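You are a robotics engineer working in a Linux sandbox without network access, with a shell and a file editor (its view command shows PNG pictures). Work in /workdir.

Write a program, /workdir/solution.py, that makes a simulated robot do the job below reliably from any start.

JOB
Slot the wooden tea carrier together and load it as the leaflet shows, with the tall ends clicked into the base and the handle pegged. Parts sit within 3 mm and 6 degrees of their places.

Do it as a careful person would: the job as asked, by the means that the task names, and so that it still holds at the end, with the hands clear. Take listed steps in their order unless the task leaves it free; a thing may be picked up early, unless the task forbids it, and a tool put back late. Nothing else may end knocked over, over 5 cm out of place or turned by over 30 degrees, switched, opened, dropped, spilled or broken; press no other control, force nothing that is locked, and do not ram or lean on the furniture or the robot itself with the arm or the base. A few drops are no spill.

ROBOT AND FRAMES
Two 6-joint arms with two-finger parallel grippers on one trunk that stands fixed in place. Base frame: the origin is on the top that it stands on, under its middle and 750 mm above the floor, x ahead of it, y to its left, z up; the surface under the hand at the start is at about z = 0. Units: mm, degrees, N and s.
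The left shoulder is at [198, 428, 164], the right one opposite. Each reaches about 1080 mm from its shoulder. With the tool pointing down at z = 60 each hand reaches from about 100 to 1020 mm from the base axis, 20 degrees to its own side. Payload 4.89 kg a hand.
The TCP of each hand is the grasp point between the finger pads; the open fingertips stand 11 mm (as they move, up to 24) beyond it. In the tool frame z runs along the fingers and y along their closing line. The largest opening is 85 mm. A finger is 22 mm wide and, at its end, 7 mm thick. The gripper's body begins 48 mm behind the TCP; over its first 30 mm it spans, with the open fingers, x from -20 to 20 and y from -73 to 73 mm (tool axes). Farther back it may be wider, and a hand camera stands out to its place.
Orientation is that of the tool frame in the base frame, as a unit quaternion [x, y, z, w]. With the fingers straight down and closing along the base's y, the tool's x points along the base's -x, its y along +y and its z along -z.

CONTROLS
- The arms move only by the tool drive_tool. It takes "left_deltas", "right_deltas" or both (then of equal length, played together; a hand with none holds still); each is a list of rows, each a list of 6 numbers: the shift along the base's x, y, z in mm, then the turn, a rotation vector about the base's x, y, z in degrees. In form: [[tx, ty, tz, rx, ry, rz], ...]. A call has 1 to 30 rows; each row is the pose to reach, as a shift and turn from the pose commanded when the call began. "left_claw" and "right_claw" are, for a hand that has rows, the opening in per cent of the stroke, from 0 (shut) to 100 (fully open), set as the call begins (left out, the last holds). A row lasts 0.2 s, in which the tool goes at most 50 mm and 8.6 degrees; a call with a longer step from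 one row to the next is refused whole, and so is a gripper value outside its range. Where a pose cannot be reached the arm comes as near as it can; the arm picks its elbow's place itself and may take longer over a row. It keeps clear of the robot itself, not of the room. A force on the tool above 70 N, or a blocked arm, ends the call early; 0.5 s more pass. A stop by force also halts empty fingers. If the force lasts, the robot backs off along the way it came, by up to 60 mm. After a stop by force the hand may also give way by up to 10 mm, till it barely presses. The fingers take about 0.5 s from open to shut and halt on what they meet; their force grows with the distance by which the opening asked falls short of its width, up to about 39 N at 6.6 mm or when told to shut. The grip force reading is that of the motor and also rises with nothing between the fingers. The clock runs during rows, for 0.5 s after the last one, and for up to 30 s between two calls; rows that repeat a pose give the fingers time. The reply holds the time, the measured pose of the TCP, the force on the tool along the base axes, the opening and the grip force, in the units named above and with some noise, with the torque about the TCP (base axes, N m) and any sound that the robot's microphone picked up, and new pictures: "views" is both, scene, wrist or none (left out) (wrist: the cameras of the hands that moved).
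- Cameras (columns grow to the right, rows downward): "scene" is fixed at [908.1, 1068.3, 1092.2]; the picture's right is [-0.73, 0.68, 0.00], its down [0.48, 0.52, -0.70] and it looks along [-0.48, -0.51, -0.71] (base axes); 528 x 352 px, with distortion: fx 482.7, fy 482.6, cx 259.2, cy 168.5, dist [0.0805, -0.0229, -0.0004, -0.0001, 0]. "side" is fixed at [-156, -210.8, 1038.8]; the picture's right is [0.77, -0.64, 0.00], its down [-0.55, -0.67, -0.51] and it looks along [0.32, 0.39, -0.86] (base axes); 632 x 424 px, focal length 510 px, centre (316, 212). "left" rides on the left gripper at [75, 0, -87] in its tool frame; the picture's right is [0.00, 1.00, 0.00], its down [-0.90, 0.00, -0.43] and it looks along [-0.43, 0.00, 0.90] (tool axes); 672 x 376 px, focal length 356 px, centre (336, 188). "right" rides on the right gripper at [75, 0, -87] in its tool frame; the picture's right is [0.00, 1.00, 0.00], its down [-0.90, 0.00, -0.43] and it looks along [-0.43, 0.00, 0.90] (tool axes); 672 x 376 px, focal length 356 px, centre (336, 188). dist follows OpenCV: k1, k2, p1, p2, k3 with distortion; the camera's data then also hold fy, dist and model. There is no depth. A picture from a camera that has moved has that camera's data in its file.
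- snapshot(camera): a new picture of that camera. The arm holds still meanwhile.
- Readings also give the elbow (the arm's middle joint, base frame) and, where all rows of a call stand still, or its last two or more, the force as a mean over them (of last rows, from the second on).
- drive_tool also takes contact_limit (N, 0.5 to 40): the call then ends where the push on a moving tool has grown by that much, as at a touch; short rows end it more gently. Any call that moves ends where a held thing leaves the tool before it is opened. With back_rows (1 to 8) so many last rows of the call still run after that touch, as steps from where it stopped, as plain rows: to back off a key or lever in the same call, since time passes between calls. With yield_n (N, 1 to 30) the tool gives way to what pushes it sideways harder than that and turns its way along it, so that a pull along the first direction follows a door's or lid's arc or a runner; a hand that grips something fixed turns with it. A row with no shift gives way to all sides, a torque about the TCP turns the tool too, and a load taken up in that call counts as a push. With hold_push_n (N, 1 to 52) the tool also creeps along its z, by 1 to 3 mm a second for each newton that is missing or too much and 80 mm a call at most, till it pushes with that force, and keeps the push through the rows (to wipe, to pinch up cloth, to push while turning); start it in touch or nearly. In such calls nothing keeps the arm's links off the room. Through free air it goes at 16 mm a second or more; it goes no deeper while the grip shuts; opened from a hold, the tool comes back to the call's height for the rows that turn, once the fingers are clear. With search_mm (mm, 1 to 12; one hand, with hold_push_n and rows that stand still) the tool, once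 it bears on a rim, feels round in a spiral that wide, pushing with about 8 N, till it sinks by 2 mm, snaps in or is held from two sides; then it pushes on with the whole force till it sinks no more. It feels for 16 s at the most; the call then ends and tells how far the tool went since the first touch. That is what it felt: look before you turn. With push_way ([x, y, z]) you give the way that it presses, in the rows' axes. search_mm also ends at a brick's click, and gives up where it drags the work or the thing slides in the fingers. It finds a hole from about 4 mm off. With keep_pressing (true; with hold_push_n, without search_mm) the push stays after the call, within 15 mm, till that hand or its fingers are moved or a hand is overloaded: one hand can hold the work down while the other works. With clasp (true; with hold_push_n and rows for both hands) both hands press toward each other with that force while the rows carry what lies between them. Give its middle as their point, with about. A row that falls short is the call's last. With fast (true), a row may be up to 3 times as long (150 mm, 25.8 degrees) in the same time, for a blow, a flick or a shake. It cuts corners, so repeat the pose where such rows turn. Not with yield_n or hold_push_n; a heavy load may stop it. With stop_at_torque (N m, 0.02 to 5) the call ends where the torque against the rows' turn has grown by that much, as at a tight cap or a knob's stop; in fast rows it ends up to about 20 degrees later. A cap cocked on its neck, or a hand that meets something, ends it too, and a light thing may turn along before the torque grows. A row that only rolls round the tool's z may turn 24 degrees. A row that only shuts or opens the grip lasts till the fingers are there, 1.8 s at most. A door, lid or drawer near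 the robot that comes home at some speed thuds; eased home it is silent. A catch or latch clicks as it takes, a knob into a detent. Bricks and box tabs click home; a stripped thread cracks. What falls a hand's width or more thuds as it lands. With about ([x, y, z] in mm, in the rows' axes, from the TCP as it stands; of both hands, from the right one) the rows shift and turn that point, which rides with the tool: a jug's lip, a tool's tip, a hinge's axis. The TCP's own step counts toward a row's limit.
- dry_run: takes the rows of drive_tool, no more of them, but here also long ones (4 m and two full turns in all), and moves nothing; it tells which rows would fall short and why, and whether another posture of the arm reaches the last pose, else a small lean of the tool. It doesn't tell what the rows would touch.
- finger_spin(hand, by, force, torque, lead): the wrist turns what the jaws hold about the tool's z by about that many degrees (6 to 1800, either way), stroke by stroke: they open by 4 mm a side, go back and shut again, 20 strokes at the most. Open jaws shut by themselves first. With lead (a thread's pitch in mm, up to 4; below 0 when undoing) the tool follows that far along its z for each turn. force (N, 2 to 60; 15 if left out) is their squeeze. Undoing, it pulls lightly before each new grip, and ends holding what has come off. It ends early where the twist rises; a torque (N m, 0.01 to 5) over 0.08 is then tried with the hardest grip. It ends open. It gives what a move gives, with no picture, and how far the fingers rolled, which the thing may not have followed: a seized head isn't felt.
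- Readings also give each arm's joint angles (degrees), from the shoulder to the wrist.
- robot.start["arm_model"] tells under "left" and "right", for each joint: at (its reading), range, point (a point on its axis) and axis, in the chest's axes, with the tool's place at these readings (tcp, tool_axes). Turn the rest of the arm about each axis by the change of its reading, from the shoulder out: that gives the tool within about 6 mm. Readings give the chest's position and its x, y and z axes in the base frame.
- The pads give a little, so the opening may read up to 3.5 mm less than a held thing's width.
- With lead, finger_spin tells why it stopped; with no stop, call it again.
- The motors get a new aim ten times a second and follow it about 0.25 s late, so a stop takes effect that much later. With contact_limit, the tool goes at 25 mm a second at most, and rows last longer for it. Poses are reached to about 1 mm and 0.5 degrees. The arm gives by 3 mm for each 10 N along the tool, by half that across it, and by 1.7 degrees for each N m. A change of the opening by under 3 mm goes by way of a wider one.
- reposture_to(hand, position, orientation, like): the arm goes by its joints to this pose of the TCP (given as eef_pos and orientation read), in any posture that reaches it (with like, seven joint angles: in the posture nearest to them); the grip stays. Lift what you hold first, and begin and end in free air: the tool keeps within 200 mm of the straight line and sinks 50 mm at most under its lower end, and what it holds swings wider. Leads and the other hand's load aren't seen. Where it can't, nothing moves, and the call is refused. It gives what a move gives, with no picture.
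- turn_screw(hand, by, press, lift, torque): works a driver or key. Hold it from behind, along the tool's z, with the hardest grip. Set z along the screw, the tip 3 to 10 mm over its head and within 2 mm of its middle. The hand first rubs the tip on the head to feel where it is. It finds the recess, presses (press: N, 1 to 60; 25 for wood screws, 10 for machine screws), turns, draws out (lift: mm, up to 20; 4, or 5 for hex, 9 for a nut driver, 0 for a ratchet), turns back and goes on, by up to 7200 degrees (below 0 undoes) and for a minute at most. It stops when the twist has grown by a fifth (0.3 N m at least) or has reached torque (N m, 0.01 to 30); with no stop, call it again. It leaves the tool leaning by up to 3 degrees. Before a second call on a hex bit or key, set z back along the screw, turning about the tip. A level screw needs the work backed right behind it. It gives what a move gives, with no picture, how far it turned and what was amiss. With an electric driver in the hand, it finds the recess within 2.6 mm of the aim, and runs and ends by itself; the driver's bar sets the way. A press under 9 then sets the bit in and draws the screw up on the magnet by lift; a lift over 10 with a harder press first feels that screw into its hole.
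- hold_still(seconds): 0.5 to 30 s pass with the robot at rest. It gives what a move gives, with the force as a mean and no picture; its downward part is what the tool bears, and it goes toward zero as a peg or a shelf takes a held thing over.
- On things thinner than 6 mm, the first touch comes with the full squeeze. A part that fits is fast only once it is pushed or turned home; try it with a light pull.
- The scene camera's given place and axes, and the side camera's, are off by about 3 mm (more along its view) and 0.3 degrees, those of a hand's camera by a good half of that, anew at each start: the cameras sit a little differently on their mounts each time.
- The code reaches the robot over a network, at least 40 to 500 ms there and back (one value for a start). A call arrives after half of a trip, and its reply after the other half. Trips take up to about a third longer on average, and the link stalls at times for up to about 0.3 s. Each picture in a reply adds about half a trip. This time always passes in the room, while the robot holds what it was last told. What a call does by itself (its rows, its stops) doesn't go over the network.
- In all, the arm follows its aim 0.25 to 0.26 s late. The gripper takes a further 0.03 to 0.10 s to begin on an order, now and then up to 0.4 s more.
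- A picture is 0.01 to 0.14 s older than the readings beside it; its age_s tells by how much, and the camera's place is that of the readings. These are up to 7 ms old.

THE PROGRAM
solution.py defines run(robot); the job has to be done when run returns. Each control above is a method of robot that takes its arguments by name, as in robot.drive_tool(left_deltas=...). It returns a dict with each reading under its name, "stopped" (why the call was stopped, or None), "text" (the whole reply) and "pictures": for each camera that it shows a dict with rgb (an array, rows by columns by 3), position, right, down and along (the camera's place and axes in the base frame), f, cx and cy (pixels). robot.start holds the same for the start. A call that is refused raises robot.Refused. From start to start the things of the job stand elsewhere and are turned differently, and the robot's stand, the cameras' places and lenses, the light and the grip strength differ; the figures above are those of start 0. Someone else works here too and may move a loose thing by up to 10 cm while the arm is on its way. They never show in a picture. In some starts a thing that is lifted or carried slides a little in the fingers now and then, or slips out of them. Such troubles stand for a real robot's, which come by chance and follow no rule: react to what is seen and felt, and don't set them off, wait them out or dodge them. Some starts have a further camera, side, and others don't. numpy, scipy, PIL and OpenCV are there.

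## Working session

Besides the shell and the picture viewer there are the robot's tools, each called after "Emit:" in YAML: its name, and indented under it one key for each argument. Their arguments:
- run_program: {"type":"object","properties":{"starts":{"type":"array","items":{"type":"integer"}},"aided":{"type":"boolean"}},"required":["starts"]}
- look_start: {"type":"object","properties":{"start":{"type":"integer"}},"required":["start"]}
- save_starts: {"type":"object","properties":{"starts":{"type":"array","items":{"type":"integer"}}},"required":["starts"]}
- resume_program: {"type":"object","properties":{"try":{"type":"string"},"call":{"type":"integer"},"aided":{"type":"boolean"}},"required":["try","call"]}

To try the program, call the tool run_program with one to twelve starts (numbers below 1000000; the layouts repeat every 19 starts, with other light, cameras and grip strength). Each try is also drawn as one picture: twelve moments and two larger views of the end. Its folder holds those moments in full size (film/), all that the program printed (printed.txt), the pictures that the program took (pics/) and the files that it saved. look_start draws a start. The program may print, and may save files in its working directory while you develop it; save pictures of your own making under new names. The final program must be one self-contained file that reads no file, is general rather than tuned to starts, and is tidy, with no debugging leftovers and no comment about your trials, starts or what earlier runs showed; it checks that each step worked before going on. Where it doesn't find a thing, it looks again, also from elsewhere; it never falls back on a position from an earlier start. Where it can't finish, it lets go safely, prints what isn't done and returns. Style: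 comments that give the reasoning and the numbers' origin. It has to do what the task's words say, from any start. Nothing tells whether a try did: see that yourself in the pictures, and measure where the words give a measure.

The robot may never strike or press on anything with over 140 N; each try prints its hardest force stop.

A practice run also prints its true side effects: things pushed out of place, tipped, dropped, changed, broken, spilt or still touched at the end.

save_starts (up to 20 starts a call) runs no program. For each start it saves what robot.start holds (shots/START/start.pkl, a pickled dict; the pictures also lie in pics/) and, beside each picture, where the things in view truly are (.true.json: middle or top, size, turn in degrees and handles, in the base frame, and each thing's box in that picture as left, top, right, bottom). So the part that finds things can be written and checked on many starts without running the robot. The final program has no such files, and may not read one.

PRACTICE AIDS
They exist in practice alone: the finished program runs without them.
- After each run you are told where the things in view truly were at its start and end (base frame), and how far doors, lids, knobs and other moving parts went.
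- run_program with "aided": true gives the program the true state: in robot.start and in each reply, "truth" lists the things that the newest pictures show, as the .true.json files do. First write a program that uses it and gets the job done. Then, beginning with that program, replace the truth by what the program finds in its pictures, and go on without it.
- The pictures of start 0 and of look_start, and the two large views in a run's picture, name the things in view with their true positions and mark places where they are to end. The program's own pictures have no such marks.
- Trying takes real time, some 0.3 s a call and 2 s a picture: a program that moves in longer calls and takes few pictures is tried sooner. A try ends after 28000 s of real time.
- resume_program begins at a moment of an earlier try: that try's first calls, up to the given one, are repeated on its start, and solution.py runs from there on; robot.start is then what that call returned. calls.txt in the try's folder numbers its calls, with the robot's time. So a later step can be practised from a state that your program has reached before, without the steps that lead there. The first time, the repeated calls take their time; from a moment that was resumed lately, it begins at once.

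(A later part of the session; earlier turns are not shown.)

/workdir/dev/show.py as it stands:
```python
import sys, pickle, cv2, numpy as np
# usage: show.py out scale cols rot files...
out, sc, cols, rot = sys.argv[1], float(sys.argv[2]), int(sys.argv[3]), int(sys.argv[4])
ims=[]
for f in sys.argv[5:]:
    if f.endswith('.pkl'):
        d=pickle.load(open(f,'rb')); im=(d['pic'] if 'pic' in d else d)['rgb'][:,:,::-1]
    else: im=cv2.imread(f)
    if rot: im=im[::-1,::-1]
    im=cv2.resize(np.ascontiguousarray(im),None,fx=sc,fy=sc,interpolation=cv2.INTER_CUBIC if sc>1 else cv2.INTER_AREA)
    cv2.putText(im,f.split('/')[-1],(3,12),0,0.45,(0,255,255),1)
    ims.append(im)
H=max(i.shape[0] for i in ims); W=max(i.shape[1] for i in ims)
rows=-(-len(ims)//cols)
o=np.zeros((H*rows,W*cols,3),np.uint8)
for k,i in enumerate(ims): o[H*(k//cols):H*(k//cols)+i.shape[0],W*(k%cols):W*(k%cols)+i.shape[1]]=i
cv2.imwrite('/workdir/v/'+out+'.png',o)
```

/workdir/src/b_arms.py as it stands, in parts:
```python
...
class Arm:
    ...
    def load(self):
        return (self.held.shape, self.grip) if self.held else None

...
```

View /workdir/start0/pics/000_scene.png

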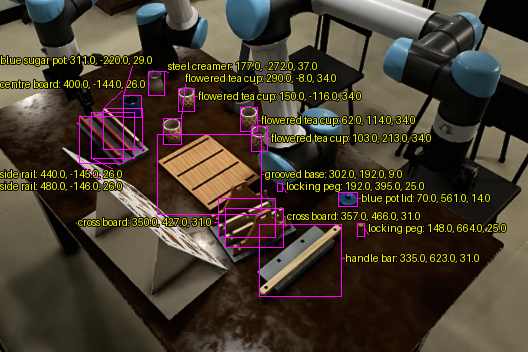

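```bash
cd /workdir && cat /tmp/cal.py; cat dev/e5.py; ls runs/*; python3 -c "
import pickle
d=pickle.load(open('shots/0/start.pkl','rb'))
print(d.keys())
print({k:(v if k!='rgb' else v.shape) for k,v in d['pictures']['left'].items()})
print({k:(v if k!='rgb' else v.shape) for k,v in d['pictures']['scene'].items()})
"; cat shots/0/pics/000_scene.true.json | head -c 3000
```

```text
import sys,glob; sys.path.insert(0,'/workdir/dev')
from util import *
from scipy.optimize import least_squares
from scipy.ndimage import map_coordinates, gaussian_filter
R='/workdir/runs/005_start0/'
files=sorted(glob.glob(R+'cal_*.pkl'))
pics=[load(f)['pic'] for f in files]; hand=[0 if 'left' in f.split('/')[-1] else 1 for f in files]
def model(g):
    P=[];N=[];K=[]
    def seg(a,b,n,k):
        a=np.array(a,float);b=np.array(b,float);L=np.linalg.norm(b-a);m=max(1,int(L/4))
        for t in (np.arange(m)+.5)/m: P.append(np.r_[a+(b-a)*t,0]);N.append(np.r_[n,0]);K.append(k)
    for s in (-1,1):
        seg((s*134,-95),(s*134,95),(s,0),0); seg((-131,s*98),(131,s*98),(0,s),1)
        for j,x in enumerate((-114,-38,38,114)):
            seg((x+s*4.4,-87),(x+s*4.4,87),(-s,0),2+(j in(0,3))); seg((x-2,s*90.5),(x+2,s*90.5),(0,-s),4+(j in (0,3)))
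    return np.array(P),np.array(N,float),np.array(K)
P0,N0,K=model(0)
def world(x,P):
    return (Rot.from_rotvec([x[4],x[5],0],degrees=True)*Rot.from_euler('z',x[2],degrees=True)).apply(P)+[x[0],x[1],x[3]]
def cam(p,c):
    M=np.c_[p['right'],p['down'],p['along']]
    M2=M@Rot.from_rotvec(c[3:],degrees=True).as_matrix()
    return dict(p,position=p['position']+M@c[:3],right=M2[:,0],down=M2[:,1],along=M2[:,2])
for mode in ('lin',):
  x=np.r_[302,192,-91,18,0,0,np.zeros(12),np.zeros(6),0,0]
  ims=[]
  for p in pics:
    g=p['rgb'][...,0].astype(np.float32)
    ims.append({'gamma':g,'lin':(g/255)**2.2*255,'log':np.log(g+20)*60}[mode])
  for it,rng in enumerate((6,4,2.5,2.5)):
    obs=[]
    for p,h,im in zip(pics,hand,ims):
        c=cam(p,x[6+6*h:12+6*h]); P=P0+N0*x[18+K][:,None]
        uv=proj(c,world(x,P)); T=np.cross(N0,[0,0,1]); t=proj(c,world(x,P+T))-uv; t/=np.linalg.norm(t,axis=1)[:,None]
        n=np.c_[t[:,1],-t[:,0]]; o=proj(c,world(x,P+N0))-uv; n*=np.sign((n*o).sum(1))[:,None]
        s=np.arange(-rng-1,rng+1.01,.25)
        S=uv[:,None,None]+s[None,:,None,None]*n[:,None,None]+np.array([-1,0,1])[None,None,:,None]*t[:,None,None]-0.5
        pr=map_coordinates(im,[S[...,1],S[...,0]],order=3,mode='nearest').mean(2)
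        g=(pr[:,:-4]-pr[:,4:]); ss=s[2:-2]; k=g[:,1:-1].argmax(1)+1; i=np.arange(len(k))
        a,b,cc=g[i,k-1],g[i,k],g[i,k+1]; d=ss[k]+.25*.5*(a-cc)/np.minimum(a-2*b+cc,-1e-6)
        ok=(b>8)&(b>=a)&(b>=cc)&(uv[:,0]>5)&(uv[:,0]<667)&(uv[:,1]>5)&(uv[:,1]<371)&~((uv[:,1]>225)&(np.abs(uv[:,0]-336)>110))
        obs.append((ok,(uv+d[:,None]*n)[ok],n[ok]))
    def res(x,per=False):
        r=[]
        for p,h,(ok,m,n) in zip(pics,hand,obs):
            c=cam(p,x[6+6*h:12+6*h]); P=(P0+N0*x[18+K][:,None])[ok]
            r.append(((proj(c,world(x,P))-m)*n).sum(1)+x[24+h])
        return r if per else np.r_[np.concatenate(r),x[18:20]*30]
    x=least_squares(res,x,loss='soft_l1',f_scale=.2).x
  print(mode,'base',x[:6],'\n L',x[6:12],'R',x[12:18],'\n dims',x[18:24],'bias',x[24:],'\n med',np.array([np.median(np.abs(r)) for r in res(x,True)]))
print('per view')
for f,p,h,(ok,m,n) in zip(files,pics,hand,obs):
    def r1(c): return ((proj(cam(p,c),world(x,(P0+N0*x[18+K][:,None])[ok]))-m)*n).sum(1)+x[24+h]
    s=least_squares(r1,x[6+6*h:12+6*h],loss='soft_l1',f_scale=.15)
    d=load(f); rd=d['read']; hn='left' if h==0 else 'right'; pp,M=pose(rd,hn)
    c=s.x; c2=cam(p,c)
    # shift of the picture's centre point on the base
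    def hit(c): return c['position']+c['along']*(18-c['position'][2])/c['along'][2]
    print(f.split('/')[-1],c,'med %.2f'%np.median(np.abs(s.fun)),'hit',hit(c2)-hit(cam(p,x[6+6*h:12+6*h])),'age',p['age_s'],'campos in tool',M.T@(p['position']-pp))
print('per hand')
for hh in (0,1):
    def rh(y,per=False):
        r=[((proj(cam(p,y[6:12]),world(y,(P0+N0*x[18+K][:,None])[ok]))-m)*n).sum(1)+y[12] for p,h,(ok,m,n) in zip(pics,hand,obs) if h==hh]
        return r if per else np.concatenate(r)
    y=least_squares(rh,np.r_[x[:6],x[6+6*hh:12+6*hh],0],loss='soft_l1',f_scale=.15).x
    print(y,np.array([np.median(np.abs(r)) for r in rh(y,True)]))
import pickle
def run(robot):
    d = robot.start
    arms = {h: Arm(h, d['arm_model'][h], np.array(d['chest position'])) for h in ('left', 'right')}
    for h, a in arms.items():
        a.q = np.delete(d[h + '_joint angles'], 2); a.tool = a.tools(a.q)[0]
    mast = [Thing(MAST, np.eye(4))]
    rng = np.random.default_rng(1); out = []
    def parts(a, q):
        o = arms['left' if a.name == 'right' else 'right']
        (col, up, fore, wr), tools = a.link_balls(q); hand, _ = a.carried_balls(tools, 85.)
        ob = o.all_balls(o.q)
        return dict(hand_col=gaps_between(hand, col), hand_up=gaps_between(hand, up), hand_fore=gaps_between(hand, fore), wr_col=gaps_between(wr, col), wr_up=gaps_between(wr, up), fore_col=gaps_between(fore, col),
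                    hand_o=gaps_between(hand, ob), arm_o=gaps_between(np.concatenate([up, fore, wr], 1), ob), hand_m=gaps_to(mast, hand, 200.), arm_m=gaps_to(mast, np.concatenate([up, fore, wr], 1), 200.))
    n = 0
    for trial in range(20000):
        a = arms[('left', 'right')[n % 2]]
        kind = n // 2 % 3
        c = [a.hub, np.zeros(3), np.array([60, -a.hub[1], 0])][kind]
        ang = rng.uniform(-2, 2); r = rng.uniform(90, 260)
        T = tool_at(c[0] + r * np.cos(ang), c[1] + r * np.sin(ang), rng.uniform(40, 150), rng.uniform(-180, 180), rng.choice([0, 0, 20, -20, 45, -45]))
        q = a.solve(T)[0]
        if np.isnan(q[0]) or abs(q[5] - a.q[5]) > 170: continue
        g = {k: v[0] for k, v in parts(a, q).items()}
        if not -10 < min(g.values()) < 55: continue
        hi = a.solve(moved(T, [0, 0, 250]))[0]
        if np.isnan(hi[0]): continue
        Q = np.vstack([np.linspace(a.q, hi, 12)[1:], np.linspace(hi, q, 4)[1:]])
        G = np.min(list(parts(a, Q).values()), 0)
        if G[:-1].min() < max(G[-1], 15): continue
        rows = [list(map(float, delta(a.tool, t))) for t in a.tools(Q)]
        try: r = robot.dry_run(**{a.name + '_deltas': rows})
        except robot.Refused as e:
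            print('refused', e); continue
        k = min(g, key=g.get)
        print(a.name, k, round(g[k]), np.round(T[:3, 3]), '|', r['text'][:200].replace('\n', ' / '))
        if n == 0: print(r)
        n += 1
        if n >= 110: break
    r = robot.snapshot(camera='left'); print(r.keys())
runs/002_start0:
bar0.pkl
base0.pkl
base1.pkl
calls.txt
cups0.pkl
ends0.pkl
film
film.png
leaf0.pkl
leaf1.pkl
pics
printed.txt
rails0.pkl
rails1.pkl
solution.py

runs/003_start0:
calls.txt
cross_face.pkl
cross_face2.pkl
cross_face3.pkl
cross_held.pkl
cross_held2.pkl
cross_pre.pkl
film
film.png
groove0.pkl
groove1.pkl
leaf0.pkl
leaf1.pkl
leaf3.pkl
leaf4.pkl
leaf6.pkl
leaf7.pkl
p015.pkl
p022.pkl
pics
printed.txt
solution.py
tall_face.pkl
tall_face2.pkl
tall_face3.pkl
tall_held.pkl
tall_held2.pkl
tall_pre.pkl

runs/004_start0:
bar_end.pkl
calls.txt
centre_face.pkl
centre_held.pkl
centre_pre.pkl
creamer_face.pkl
creamer_held.pkl
creamer_pre.pkl
creamer_top.pkl
cup_face.pkl
cup_held.pkl
cup_pre.pkl
film
film.png
gx.pkl
gy0.pkl
gy10.pkl
gy100.pkl
gy35.pkl
gy70.pkl
hole.pkl
own0.pkl
own10.pkl
own100.pkl
own35.pkl
own70.pkl
p019.pkl
peg.pkl
pics
pot.pkl
pot_face.pkl
pot_held.pkl
pot_pre.pkl
printed.txt
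rail_face.pkl
rail_held.pkl
rail_pre.pkl
solution.py
wristx.pkl
wristy.pkl

runs/005_start0:
cal_left10.pkl
cal_left11.pkl
cal_left12.pkl
cal_left13.pkl
cal_left14.pkl
cal_left15.pkl
cal_left16.pkl
cal_left17.pkl
cal_left9.pkl
cal_right0.pkl
cal_right1.pkl
cal_right2.pkl
cal_right3.pkl
cal_right4.pkl
cal_right5.pkl
cal_right6.pkl
cal_right7.pkl
cal_right8.pkl
calls.txt
film
film.png
pics
printed.txt
solution.py

runs/006_start4:
calls.txt
film
film.png
pics
printed.txt
solution.py
dict_keys(['stopped', 'text', 'time_s', 'left_eef_pos', 'left_orientation', 'left_force', 'left_wrist_torque', 'left_finger_gap', 'left_grip_force', 'left_joint angles', 'left_elbow', 'right_eef_pos', 'right_orientation', 'right_force', 'right_wrist_torque', 'right_finger_gap', 'right_grip_force', 'right_joint angles', 'right_elbow', 'chest position', 'chest axes', 'pictures', 'arm_model'])
{'position': array([ 97.2, 812.9, 434.2]), 'right': array([1.0e-04, 1.0e+00, 3.7e-03]), 'down': array([ 0.903 , -0.0017,  0.4296]), 'along': array([ 0.4297,  0.0033, -0.903 ]), 'f': 356.2, 'cx': 336.0, 'cy': 188.0, 'age_s': 0.105, 'rgb': (376, 672, 3)}
{'position': array([ 908.1, 1068.3, 1092.2]), 'right': array([-0.7343,  0.6788,  0.    ]), 'down': array([ 0.4839,  0.5235, -0.7013]), 'along': array([-0.4761, -0.5149, -0.7129]), 'f': 482.7, 'cx': 259.2, 'cy': 168.5, 'fy': 482.6, 'dist': array([ 0.0805, -0.0229, -0.0004, -0.0001,  0.    ]), 'model': 'radial', 'age_s': 0.103, 'rgb': (352, 528, 3)}
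{"time_s": 0.0, "things": [{"name": "grooved base", "centre": [302.0, 192.0, 9.0], "size": [268.0, 196.0, 18.0], "yaw": -91.0, "tilt": 0, "foot_top_z": [0.0, 18.0], "box": [157, 134, 261, 214]}, {"name": "cross board", "centre": [357.0, 466.0, 31.0], "size": [8.0, 180.0, 52.0], "yaw": -101.0, "tilt": 0, "foot_top_z": [5.0, 57.0], "box": [225, 208, 283, 247]}, {"name": "cross board", "centre": [350.0, 427.0, 31.0], "size": [8.0, 180.0, 52.0], "yaw": -101.0, "tilt": 0, "foot_top_z": [5.0, 57.0], "box": [218, 198, 275, 237]}, {"name": "centre board", "centre": [400.0, -144.0, 26.0], "size": [216.0, 8.0, 42.0], "yaw": -91.0, "tilt": 0, "foot_top_z": [5.0, 47.0], "box": [103, 108, 142, 149]}, {"name": "side rail", "centre": [440.0, -145.0, 26.0], "size": [256.0, 8.0, 42.0], "yaw": -91.0, "tilt": 0, "foot_top_z": [5.0, 47.0], "box": [91, 112, 134, 158]}, {"name": "side rail", "centre": [480.0, -146.0, 26.0], "size": [256.0, 8.0, 42.0], "yaw": -91.0, "tilt": 0, "foot_top_z": [5.0, 47.0], "box": [79, 116, 123, 163]}, {"name": "handle bar", "centre": [335.0, 623.0, 31.0], "size": [298.0, 18.0, 14.0], "yaw": 0.0, "tilt": 0, "foot_top_z": [24.0, 38.0], "box": [259, 224, 341, 296]}, {"name": "locking peg", "centre": [192.0, 395.0, 25.0], "size": [15.0, 15.0, 50.0], "yaw": 162.0, "tilt": 0, "foot_top_z": [0.0, 50.0], "box": [277, 183, 282, 191]}, {"name": "locking peg", "centre": [148.0, 664.0, 25.0], "size": [15.0, 15.0, 50.0], "yaw": -89.0, "tilt": 0, "foot_top_z": [0.0, 50.0], "box": [357, 223, 364, 236]}, {"name": "flowered tea cup", "centre": [62.0, 114.0, 34.0], "size": [55.0, 55.0, 68.0], "yaw": 114.0, "tilt": 0, "foot_top_z": [0.0, 68.0], "box": [240, 107, 257, 131]}, {"name": "flowered tea cup", "centre": [150.0, -116.0, 34.0], "size": [55.0, 55.0, 68.0], "yaw": 163.0, "tilt":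 0, "foot_top_z": [0.0, 68.0], "box": [178, 88, 194, 111]}, {"name": "flowered tea cup", "centre": [103.0, 213.0, 34.0], "size": [55.0, 55.0, 68.0], "yaw": 177.0, "tilt": 0, "foot_top_z": [0.0, 68.0], "box": [251, 126, 267, 151]}, {"name": "flowered tea cup", "centre": [290.0, -8.0, 34.0], "size": [55.0, 55.0, 68.0], "yaw": 3.0, "tilt": 0, "foot_top_z": [0.0, 68.0], "box": [163, 118, 181, 144]}, {"name": "steel creamer", "centre": [177.0, -272.0, 37.0], "size": [53.0, 53.0, 74.0], "yaw": -113.0, "tilt": 0, "foot_top_z": [0.0, 74.0], "box": [148, 71, 164, 95]}, {"name": "blue sugar pot", "centre": [311.0, -220.0, 29.0], "size": [54.0, 54.0, 58.0], "yaw": 146.0, "tilt": 0, "foot_top_z": [0.0, 58.0], "box": [123, 95, 141, 117]}, {"name": "blue pot lid", "centre": [70.0, 561.0, 14.0], "size": [54.0, 54.0, 27.0], "yaw": -144.0, "tilt": 0, "foot_top_z": [0.0, 27.0], "box": [338, 192, 357, 206]}]}
```

```bash
cd /workdir && python3 dev/show.py a 1 2 1 runs/002_start0/{leaf0,leaf1,base0,ends0,rails0,cups0,bar0,base1}.pkl && ls v | head -80
```

```text
a.png
b.png
scene0.png
scene12.png
scene18.png
scene6.png
```

View /workdir/v/a.png

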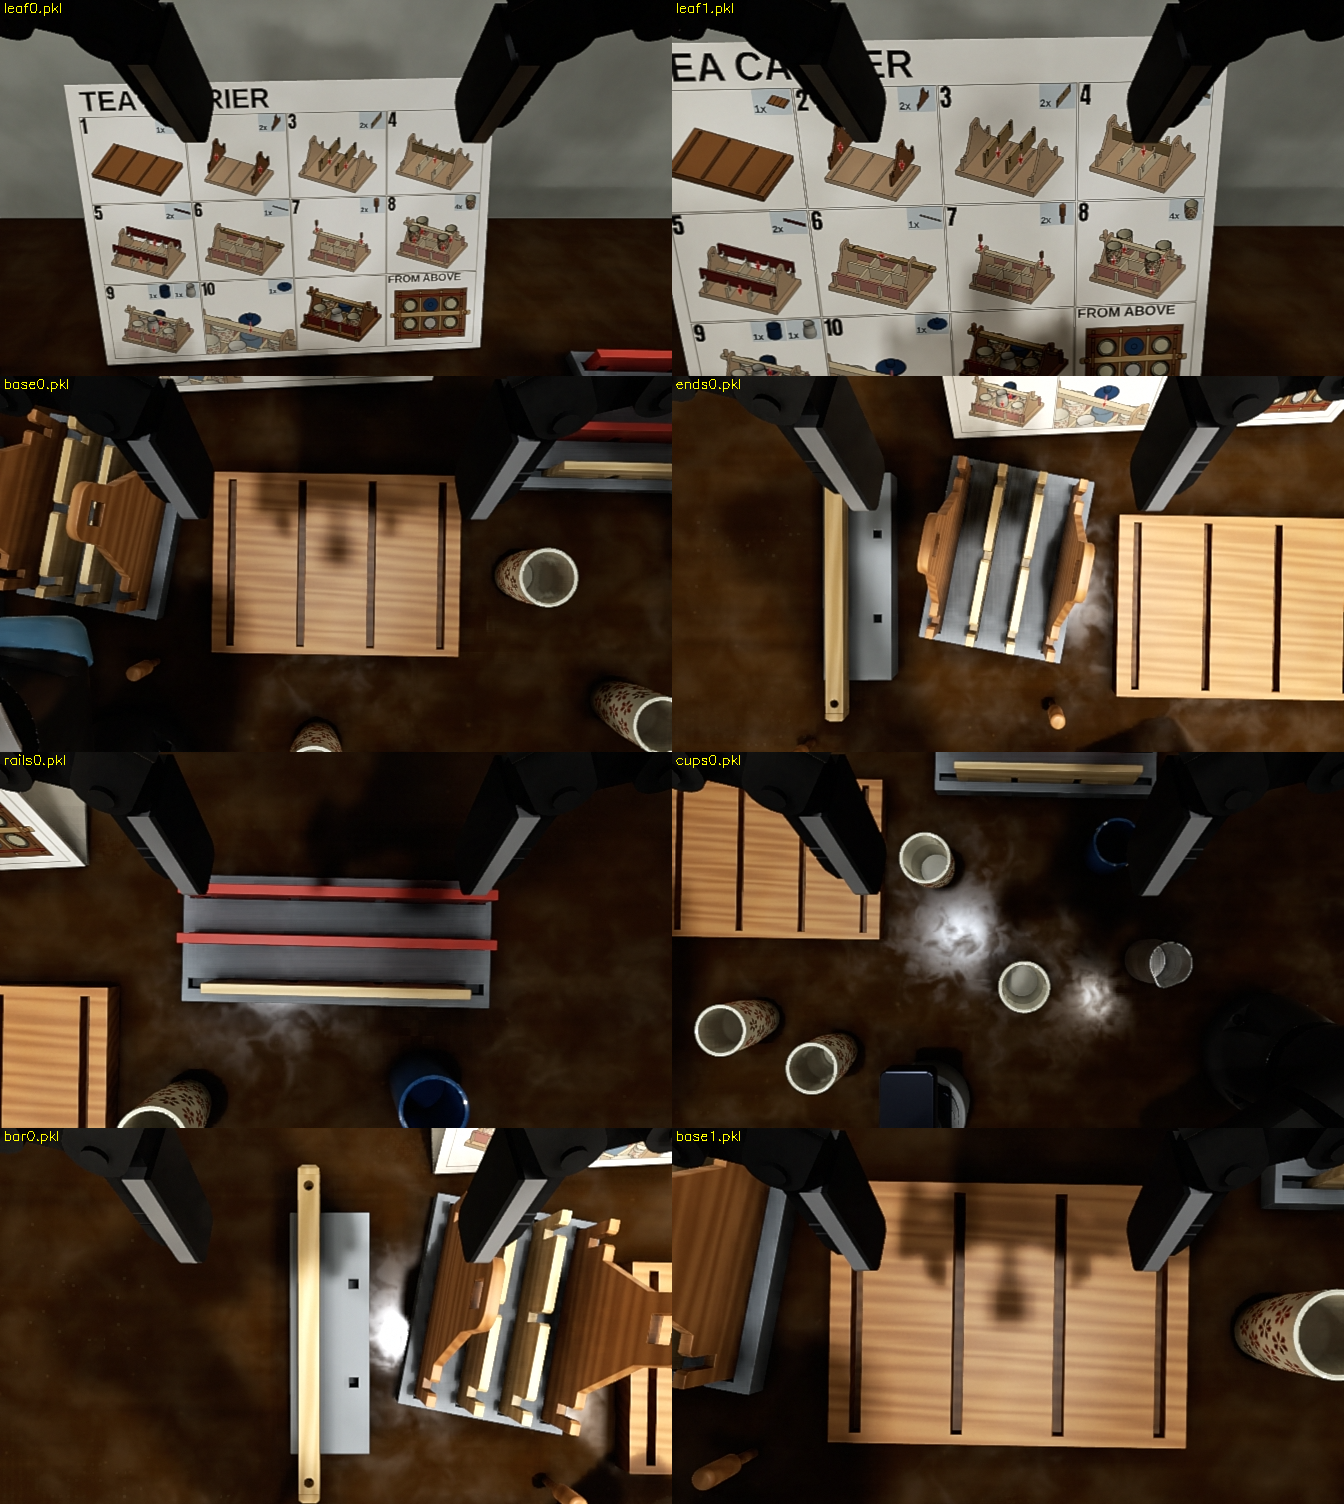

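```bash
cd /workdir && cut -c1-210 runs/006_start4/printed.txt | head -50; python3 -c "
import pickle,numpy as np
np.set_printoptions(precision=0,suppress=True,linewidth=200)
for s in range(19):
    d=pickle.load(open(f'shots/{s}/start.pkl','rb'))
    if s==0: print(d['arm_model']['left']['range'],d['arm_model']['right']['range'])
    print(s,np.array(d['left_eef_pos']),np.array(d['left_joint angles']),np.array(d['right_eef_pos']),np.array(d['right_joint angles']))
"
```

```text
left wr_up 48 [311. 432.  56.] | every row is in reach
{'stopped': None, 'text': 'every row is in reach', 'every row is in reach': '', 'truth': [{'name': 'grooved base', 'centre': [326.0, 105.0, 9.0], 'size': [268.0, 196.0, 18.0], 'yaw': -77.0, 'tilt': 0, 'foot_top
right hand_col 21 [ 196. -435.   41.] | right hand would fall short: row 14 (row 14: the arm would meet the robot's body; short by 33.0 mm and 0.0 degrees; no clear posture reaches the last pose from here; it d
left hand_up 45 [ -1. 162. 105.] | every row is in reach
right wr_up 46 [ 116. -188.   63.] | every row is in reach
left hand_o 23 [ 189. -429.   57.] | left hand would fall short: row 14 (row 14: the arm would meet the robot's body; short by 28.0 mm and 0.0 degrees; no clear posture reaches the last pose from here; it does 
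right hand_m -7 [ 65. 172.  93.] | right hand would fall short: row 13, 14 (row 13: the arm would meet the other arm; short by 85.0 mm and 0.0 degrees; another posture of the arm reaches the last pose)
left hand_up 47 [ 89. 616.  56.] | every row is in reach
right hand_up 29 [  34. -631.  120.] | every row is in reach
left wr_up 28 [237.  39. 101.] | every row is in reach
right hand_m 9 [137.  96.  62.] | every row is in reach
left hand_m 25 [  94. -167.   76.] | every row is in reach
right hand_m 10 [ 78. 170.  46.] | right hand would fall short: row 12, 13, 14 (row 12: the arm would meet the other arm; short by 31.0 mm and 0.0 degrees; another posture of the arm reaches the last pose)
left hand_up 31 [206. 232. 141.] | every row is in reach
right hand_up 44 [  99. -643.  111.] | right hand would fall short: row 10, 11, 12, 13, 14 (row 10: joint 6 at its end (1 is at the shoulder); short by 14.0 mm and 102.0 degrees; another posture of the arm reac
left hand_m 39 [152.  49.  79.] | every row is in reach
right arm_m 3 [ 19. 120. 134.] | every row is in reach
left hand_o 22 [ 199. -448.   42.] | left hand would fall short: row 14 (row 14: the arm would meet the robot's body; short by 49.0 mm and 0.0 degrees; no clear posture reaches the last pose from here)
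right hand_o 11 [239. 259.  91.] | every row is in reach
left hand_up 23 [287. 398.  58.] | every row is in reach
right hand_up 17 [  46. -632.   89.] | right hand would fall short: row 14 (row 14: the arm would meet the robot's body; short by 11.0 mm and 0.0 degrees; no clear posture reaches the last pose from here; it do
left arm_m 10 [  36. -148.   98.] | left hand would fall short: row 10, 11, 12, 13, 14 (row 10: the arm would meet the other arm; short by 43.0 mm and 3.0 degrees; no clear posture reaches the last pose from he
right hand_m 32 [143. -40. 145.] | every row is in reach
left hand_m 22 [ 103. -167.   74.] | left hand would fall short: row 14 (row 14: the arm would meet the other arm; short by 70.0 mm and 0.0 degrees; another posture of the arm reaches the last pose)
right hand_o 21 [248. 307. 122.] | every row is in reach
left hand_up 1 [193. 546. 119.] | left hand would fall short: row 14 (row 14: the arm would meet the robot's body; short by 41.0 mm and 0.0 degrees; no clear posture reaches the last pose from here; it does wit
right hand_up -6 [ 161. -562.  123.] | right hand would fall short: row 14 (row 14: the arm would meet the robot's body; short by 76.0 mm and 0.0 degrees; no clear posture reaches the last pose from here; it do
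left hand_m 28 [197.  84.  44.] | every row is in reach
right hand_m 13 [129.  16.  67.] | every row is in reach
left hand_o 26 [ 126. -171.   61.] | every row is in reach
right hand_o 8 [230. 294. 121.] | every row is in reach
left hand_up -8 [196. 307. 104.] | left hand would fall short: row 13, 14 (row 13: the arm would meet the robot's body; short by 15.0 mm and 0.0 degrees; no clear posture reaches the last pose from here; it doe
right hand_up 31 [ 234. -556.  119.] | every row is in reach
left hand_m 54 [ 41. 154. 143.] | left hand would fall short: row 10, 11, 12, 13, 14 (row 10: joint 6 at its end (1 is at the shoulder); short by 8.0 mm and 37.0 degrees; another posture of the arm reaches the 
right hand_m 54 [ 158. -118.   92.] | every row is in reach
dict_keys(['stopped', 'text', 'taken', 'truth', 'pictures'])
[[-170.0, 170.0], [-95.0, 112.0], [0.0, 0.0], [2.0, 164.0], [-66.0, 273.0], [-170.0, 170.0], [-175.0, 175.0]] [[-170.0, 170.0], [-95.0, 112.0], [0.0, 0.0], [2.0, 164.0], [-66.0, 273.0], [-170.0, 170.0], [-175.0, 175.0]]
0 [172. 812. 346.] [-93. -14.   0. 103.  88.  90. -93.] [561.  14. 302.] [29. 22.  0. 70. 92. 90. 29.]
1 [559.  50. 244.] [ 24.  17.   0.  86. 102.  90.  24.] [ 538. -384.  266.] [-12.  -3.   0. 105. 102.  90. -12.]
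2 [578. 464. 316.] [-20.   2.   0.  93.  95.  90. -20.] [ 653. -282.  272.] [ 0. 15.  0. 84. 99. 90.  0.]
3 [475. 654. 268.] [-46.  -4.   0. 105. 102.  90. -46.] [388.  19. 336.] [39.  5.  0. 86. 91. 90. 39.]
4 [594. 408. 269.] [-13.   4.   0.  97. 101.  90. -13.] [ 654. -282.  269.] [ 0. 15.  0. 85. 99. 90.  0.]
5 [602. 200. 312.] [ 9. 11.  0. 83. 94. 90.  9.] [ 654. -282.  272.] [ 0. 15.  0. 84. 99. 90.  0.]
6 [514. 225. 325.] [ 8. -2.  0. 95. 93. 90.  8.] [ 653. -282.  272.] [ 0. 15.  0. 84. 99. 90.  0.]
7 [207. 920. 297.] [-88.   2.   0.  95.  97.  90. -88.] [467.  88. 254.] [ 39.  21.   0.  79. 100.  90.  39.]
8 [407. 450. 317.] [-28. -24.   0. 113.  89.  90. -28.] [384.  57. 339.] [42.  9.  0. 81. 90. 90. 42.]
9 [576. 538. 344.] [-28.   3.   0.  88.  90.  90. -28.] [558. -56. 274.] [24. 16.  0. 83. 98. 90. 24.]
10 [350. 901. 317.] [-73.   7.   0.  86.  94.  90. -73.] [474.  36. 240.] [ 35.  16.   0.  87. 103.  90.  35.]
11 [318. 792. 305.] [-72.  -8.   0. 104.  96.  90. -72.] [ 654. -282.  272.] [ 0. 15.  0. 84. 99. 90.  0.]
12 [139. 786. 336.] [-99. -20.   0. 108.  88.  90. -99.] [386.  46. 302.] [42.  8.  0. 87. 96. 90. 42.]
13 [494. 267. 266.] [  2.  -6.   0. 108. 102.  90.   2.] [ 634. -197.  250.] [  9.  16.   0.  86. 102.  90.   9.]
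14 [281. 760. 325.] [-76. -15.   0. 106.  91.  90. -76.] [384.  63. 285.] [43. 10.  0. 88. 98. 90. 43.]
15 [179. 774. 339.] [-92. -20.   0. 107.  87.  90. -92.] [560. -42. 325.] [25. 16.  0. 74. 91. 90. 25.]
16 [423. 517. 332.] [-36. -19.   0. 108.  89.  90. -36.] [ 653. -282.  272.] [ 0. 15.  0. 84. 99. 90.  0.]
17 [519. 213. 336.] [ 9. -1.  0. 92. 92. 90.  9.] [ 554. -271.  252.] [  2.   2.   0. 102. 104.  90.   2.]
18 [464. 451. 246.] [-24. -14.   0. 117. 103.  90. -24.] [561.   8. 312.] [29. 21.  0. 70. 91. 90. 29.]
```

```bash
cd /workdir && python3 dev/show.py a 1 2 1 runs/003_start0/{tall_pre,tall_held,tall_held2,cross_held}.pkl runs/004_start0/{rail_held,cup_held,creamer_held,creamer_top}.pkl; cat runs/005_start0/calls.txt | head -8; ls -la --time-style=full-iso runs/005_start0 | head -30
```

```text
1 1.9 s drive_tool
2 3.7 s drive_tool
3 4.0 s snapshot
4 6.7 s drive_tool
5 7.0 s snapshot
6 8.9 s drive_tool
7 9.2 s snapshot
8 10.3 s drive_tool
total 14836
drwxr-xr-x 4 agent agent    4096 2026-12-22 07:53:29.136690713 +0000 .
drwxr-xr-x 7 agent agent    4096 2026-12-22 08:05:53.996657262 +0000 ..
-rw-r--r-- 1 agent agent  760379 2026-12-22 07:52:50.595651232 +0000 cal_left10.pkl
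-rw-r--r-- 1 agent agent  760387 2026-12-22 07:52:52.118753951 +0000 cal_left11.pkl
-rw-r--r-- 1 agent agent  760378 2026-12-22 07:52:53.612875281 +0000 cal_left12.pkl
-rw-r--r-- 1 agent agent  760381 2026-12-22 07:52:55.196128139 +0000 cal_left13.pkl
-rw-r--r-- 1 agent agent  760383 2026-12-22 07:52:57.139680495 +0000 cal_left14.pkl
-rw-r--r-- 1 agent agent  760384 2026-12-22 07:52:58.596334087 +0000 cal_left15.pkl
-rw-r--r-- 1 agent agent  760382 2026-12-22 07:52:59.937047503 +0000 cal_left16.pkl
-rw-r--r-- 1 agent agent  760380 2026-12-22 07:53:01.875567949 +0000 cal_left17.pkl
-rw-r--r-- 1 agent agent  760378 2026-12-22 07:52:48.611987981 +0000 cal_left9.pkl
-rw-r--r-- 1 agent agent  760380 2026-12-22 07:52:09.837365931 +0000 cal_right0.pkl
-rw-r--r-- 1 agent agent  760388 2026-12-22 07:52:11.587364495 +0000 cal_right1.pkl
-rw-r--r-- 1 agent agent  760662 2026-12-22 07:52:12.904634166 +0000 cal_right2.pkl
-rw-r--r-- 1 agent agent  760666 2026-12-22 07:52:14.020704068 +0000 cal_right3.pkl
-rw-r--r-- 1 agent agent  760391 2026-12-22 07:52:15.635208034 +0000 cal_right4.pkl
-rw-r--r-- 1 agent agent  760383 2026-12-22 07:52:17.558523781 +0000 cal_right5.pkl
-rw-r--r-- 1 agent agent  760381 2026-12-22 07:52:19.367620321 +0000 cal_right6.pkl
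-rw-r--r-- 1 agent agent  760393 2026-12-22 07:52:20.616693790 +0000 cal_right7.pkl
-rw-r--r-- 1 agent agent  760384 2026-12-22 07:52:22.748478735 +0000 cal_right8.pkl
-rw-r--r-- 1 agent agent    2560 1970-01-01 00:00:00.000000000 +0000 calls.txt
drwxr-xr-x 2 agent agent    4096 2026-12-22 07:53:29.132690713 +0000 film
-rw-r--r-- 1 agent agent 1432982 1970-01-01 00:00:00.000000000 +0000 film.png
drwxr-xr-x 2 agent agent    4096 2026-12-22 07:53:01.865096017 +0000 pics
-rw-r--r-- 1 agent agent   15056 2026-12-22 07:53:22.116754735 +0000 printed.txt
-rw-r--r-- 1 agent agent    4191 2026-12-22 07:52:06.961471211 +0000 solution.py
```

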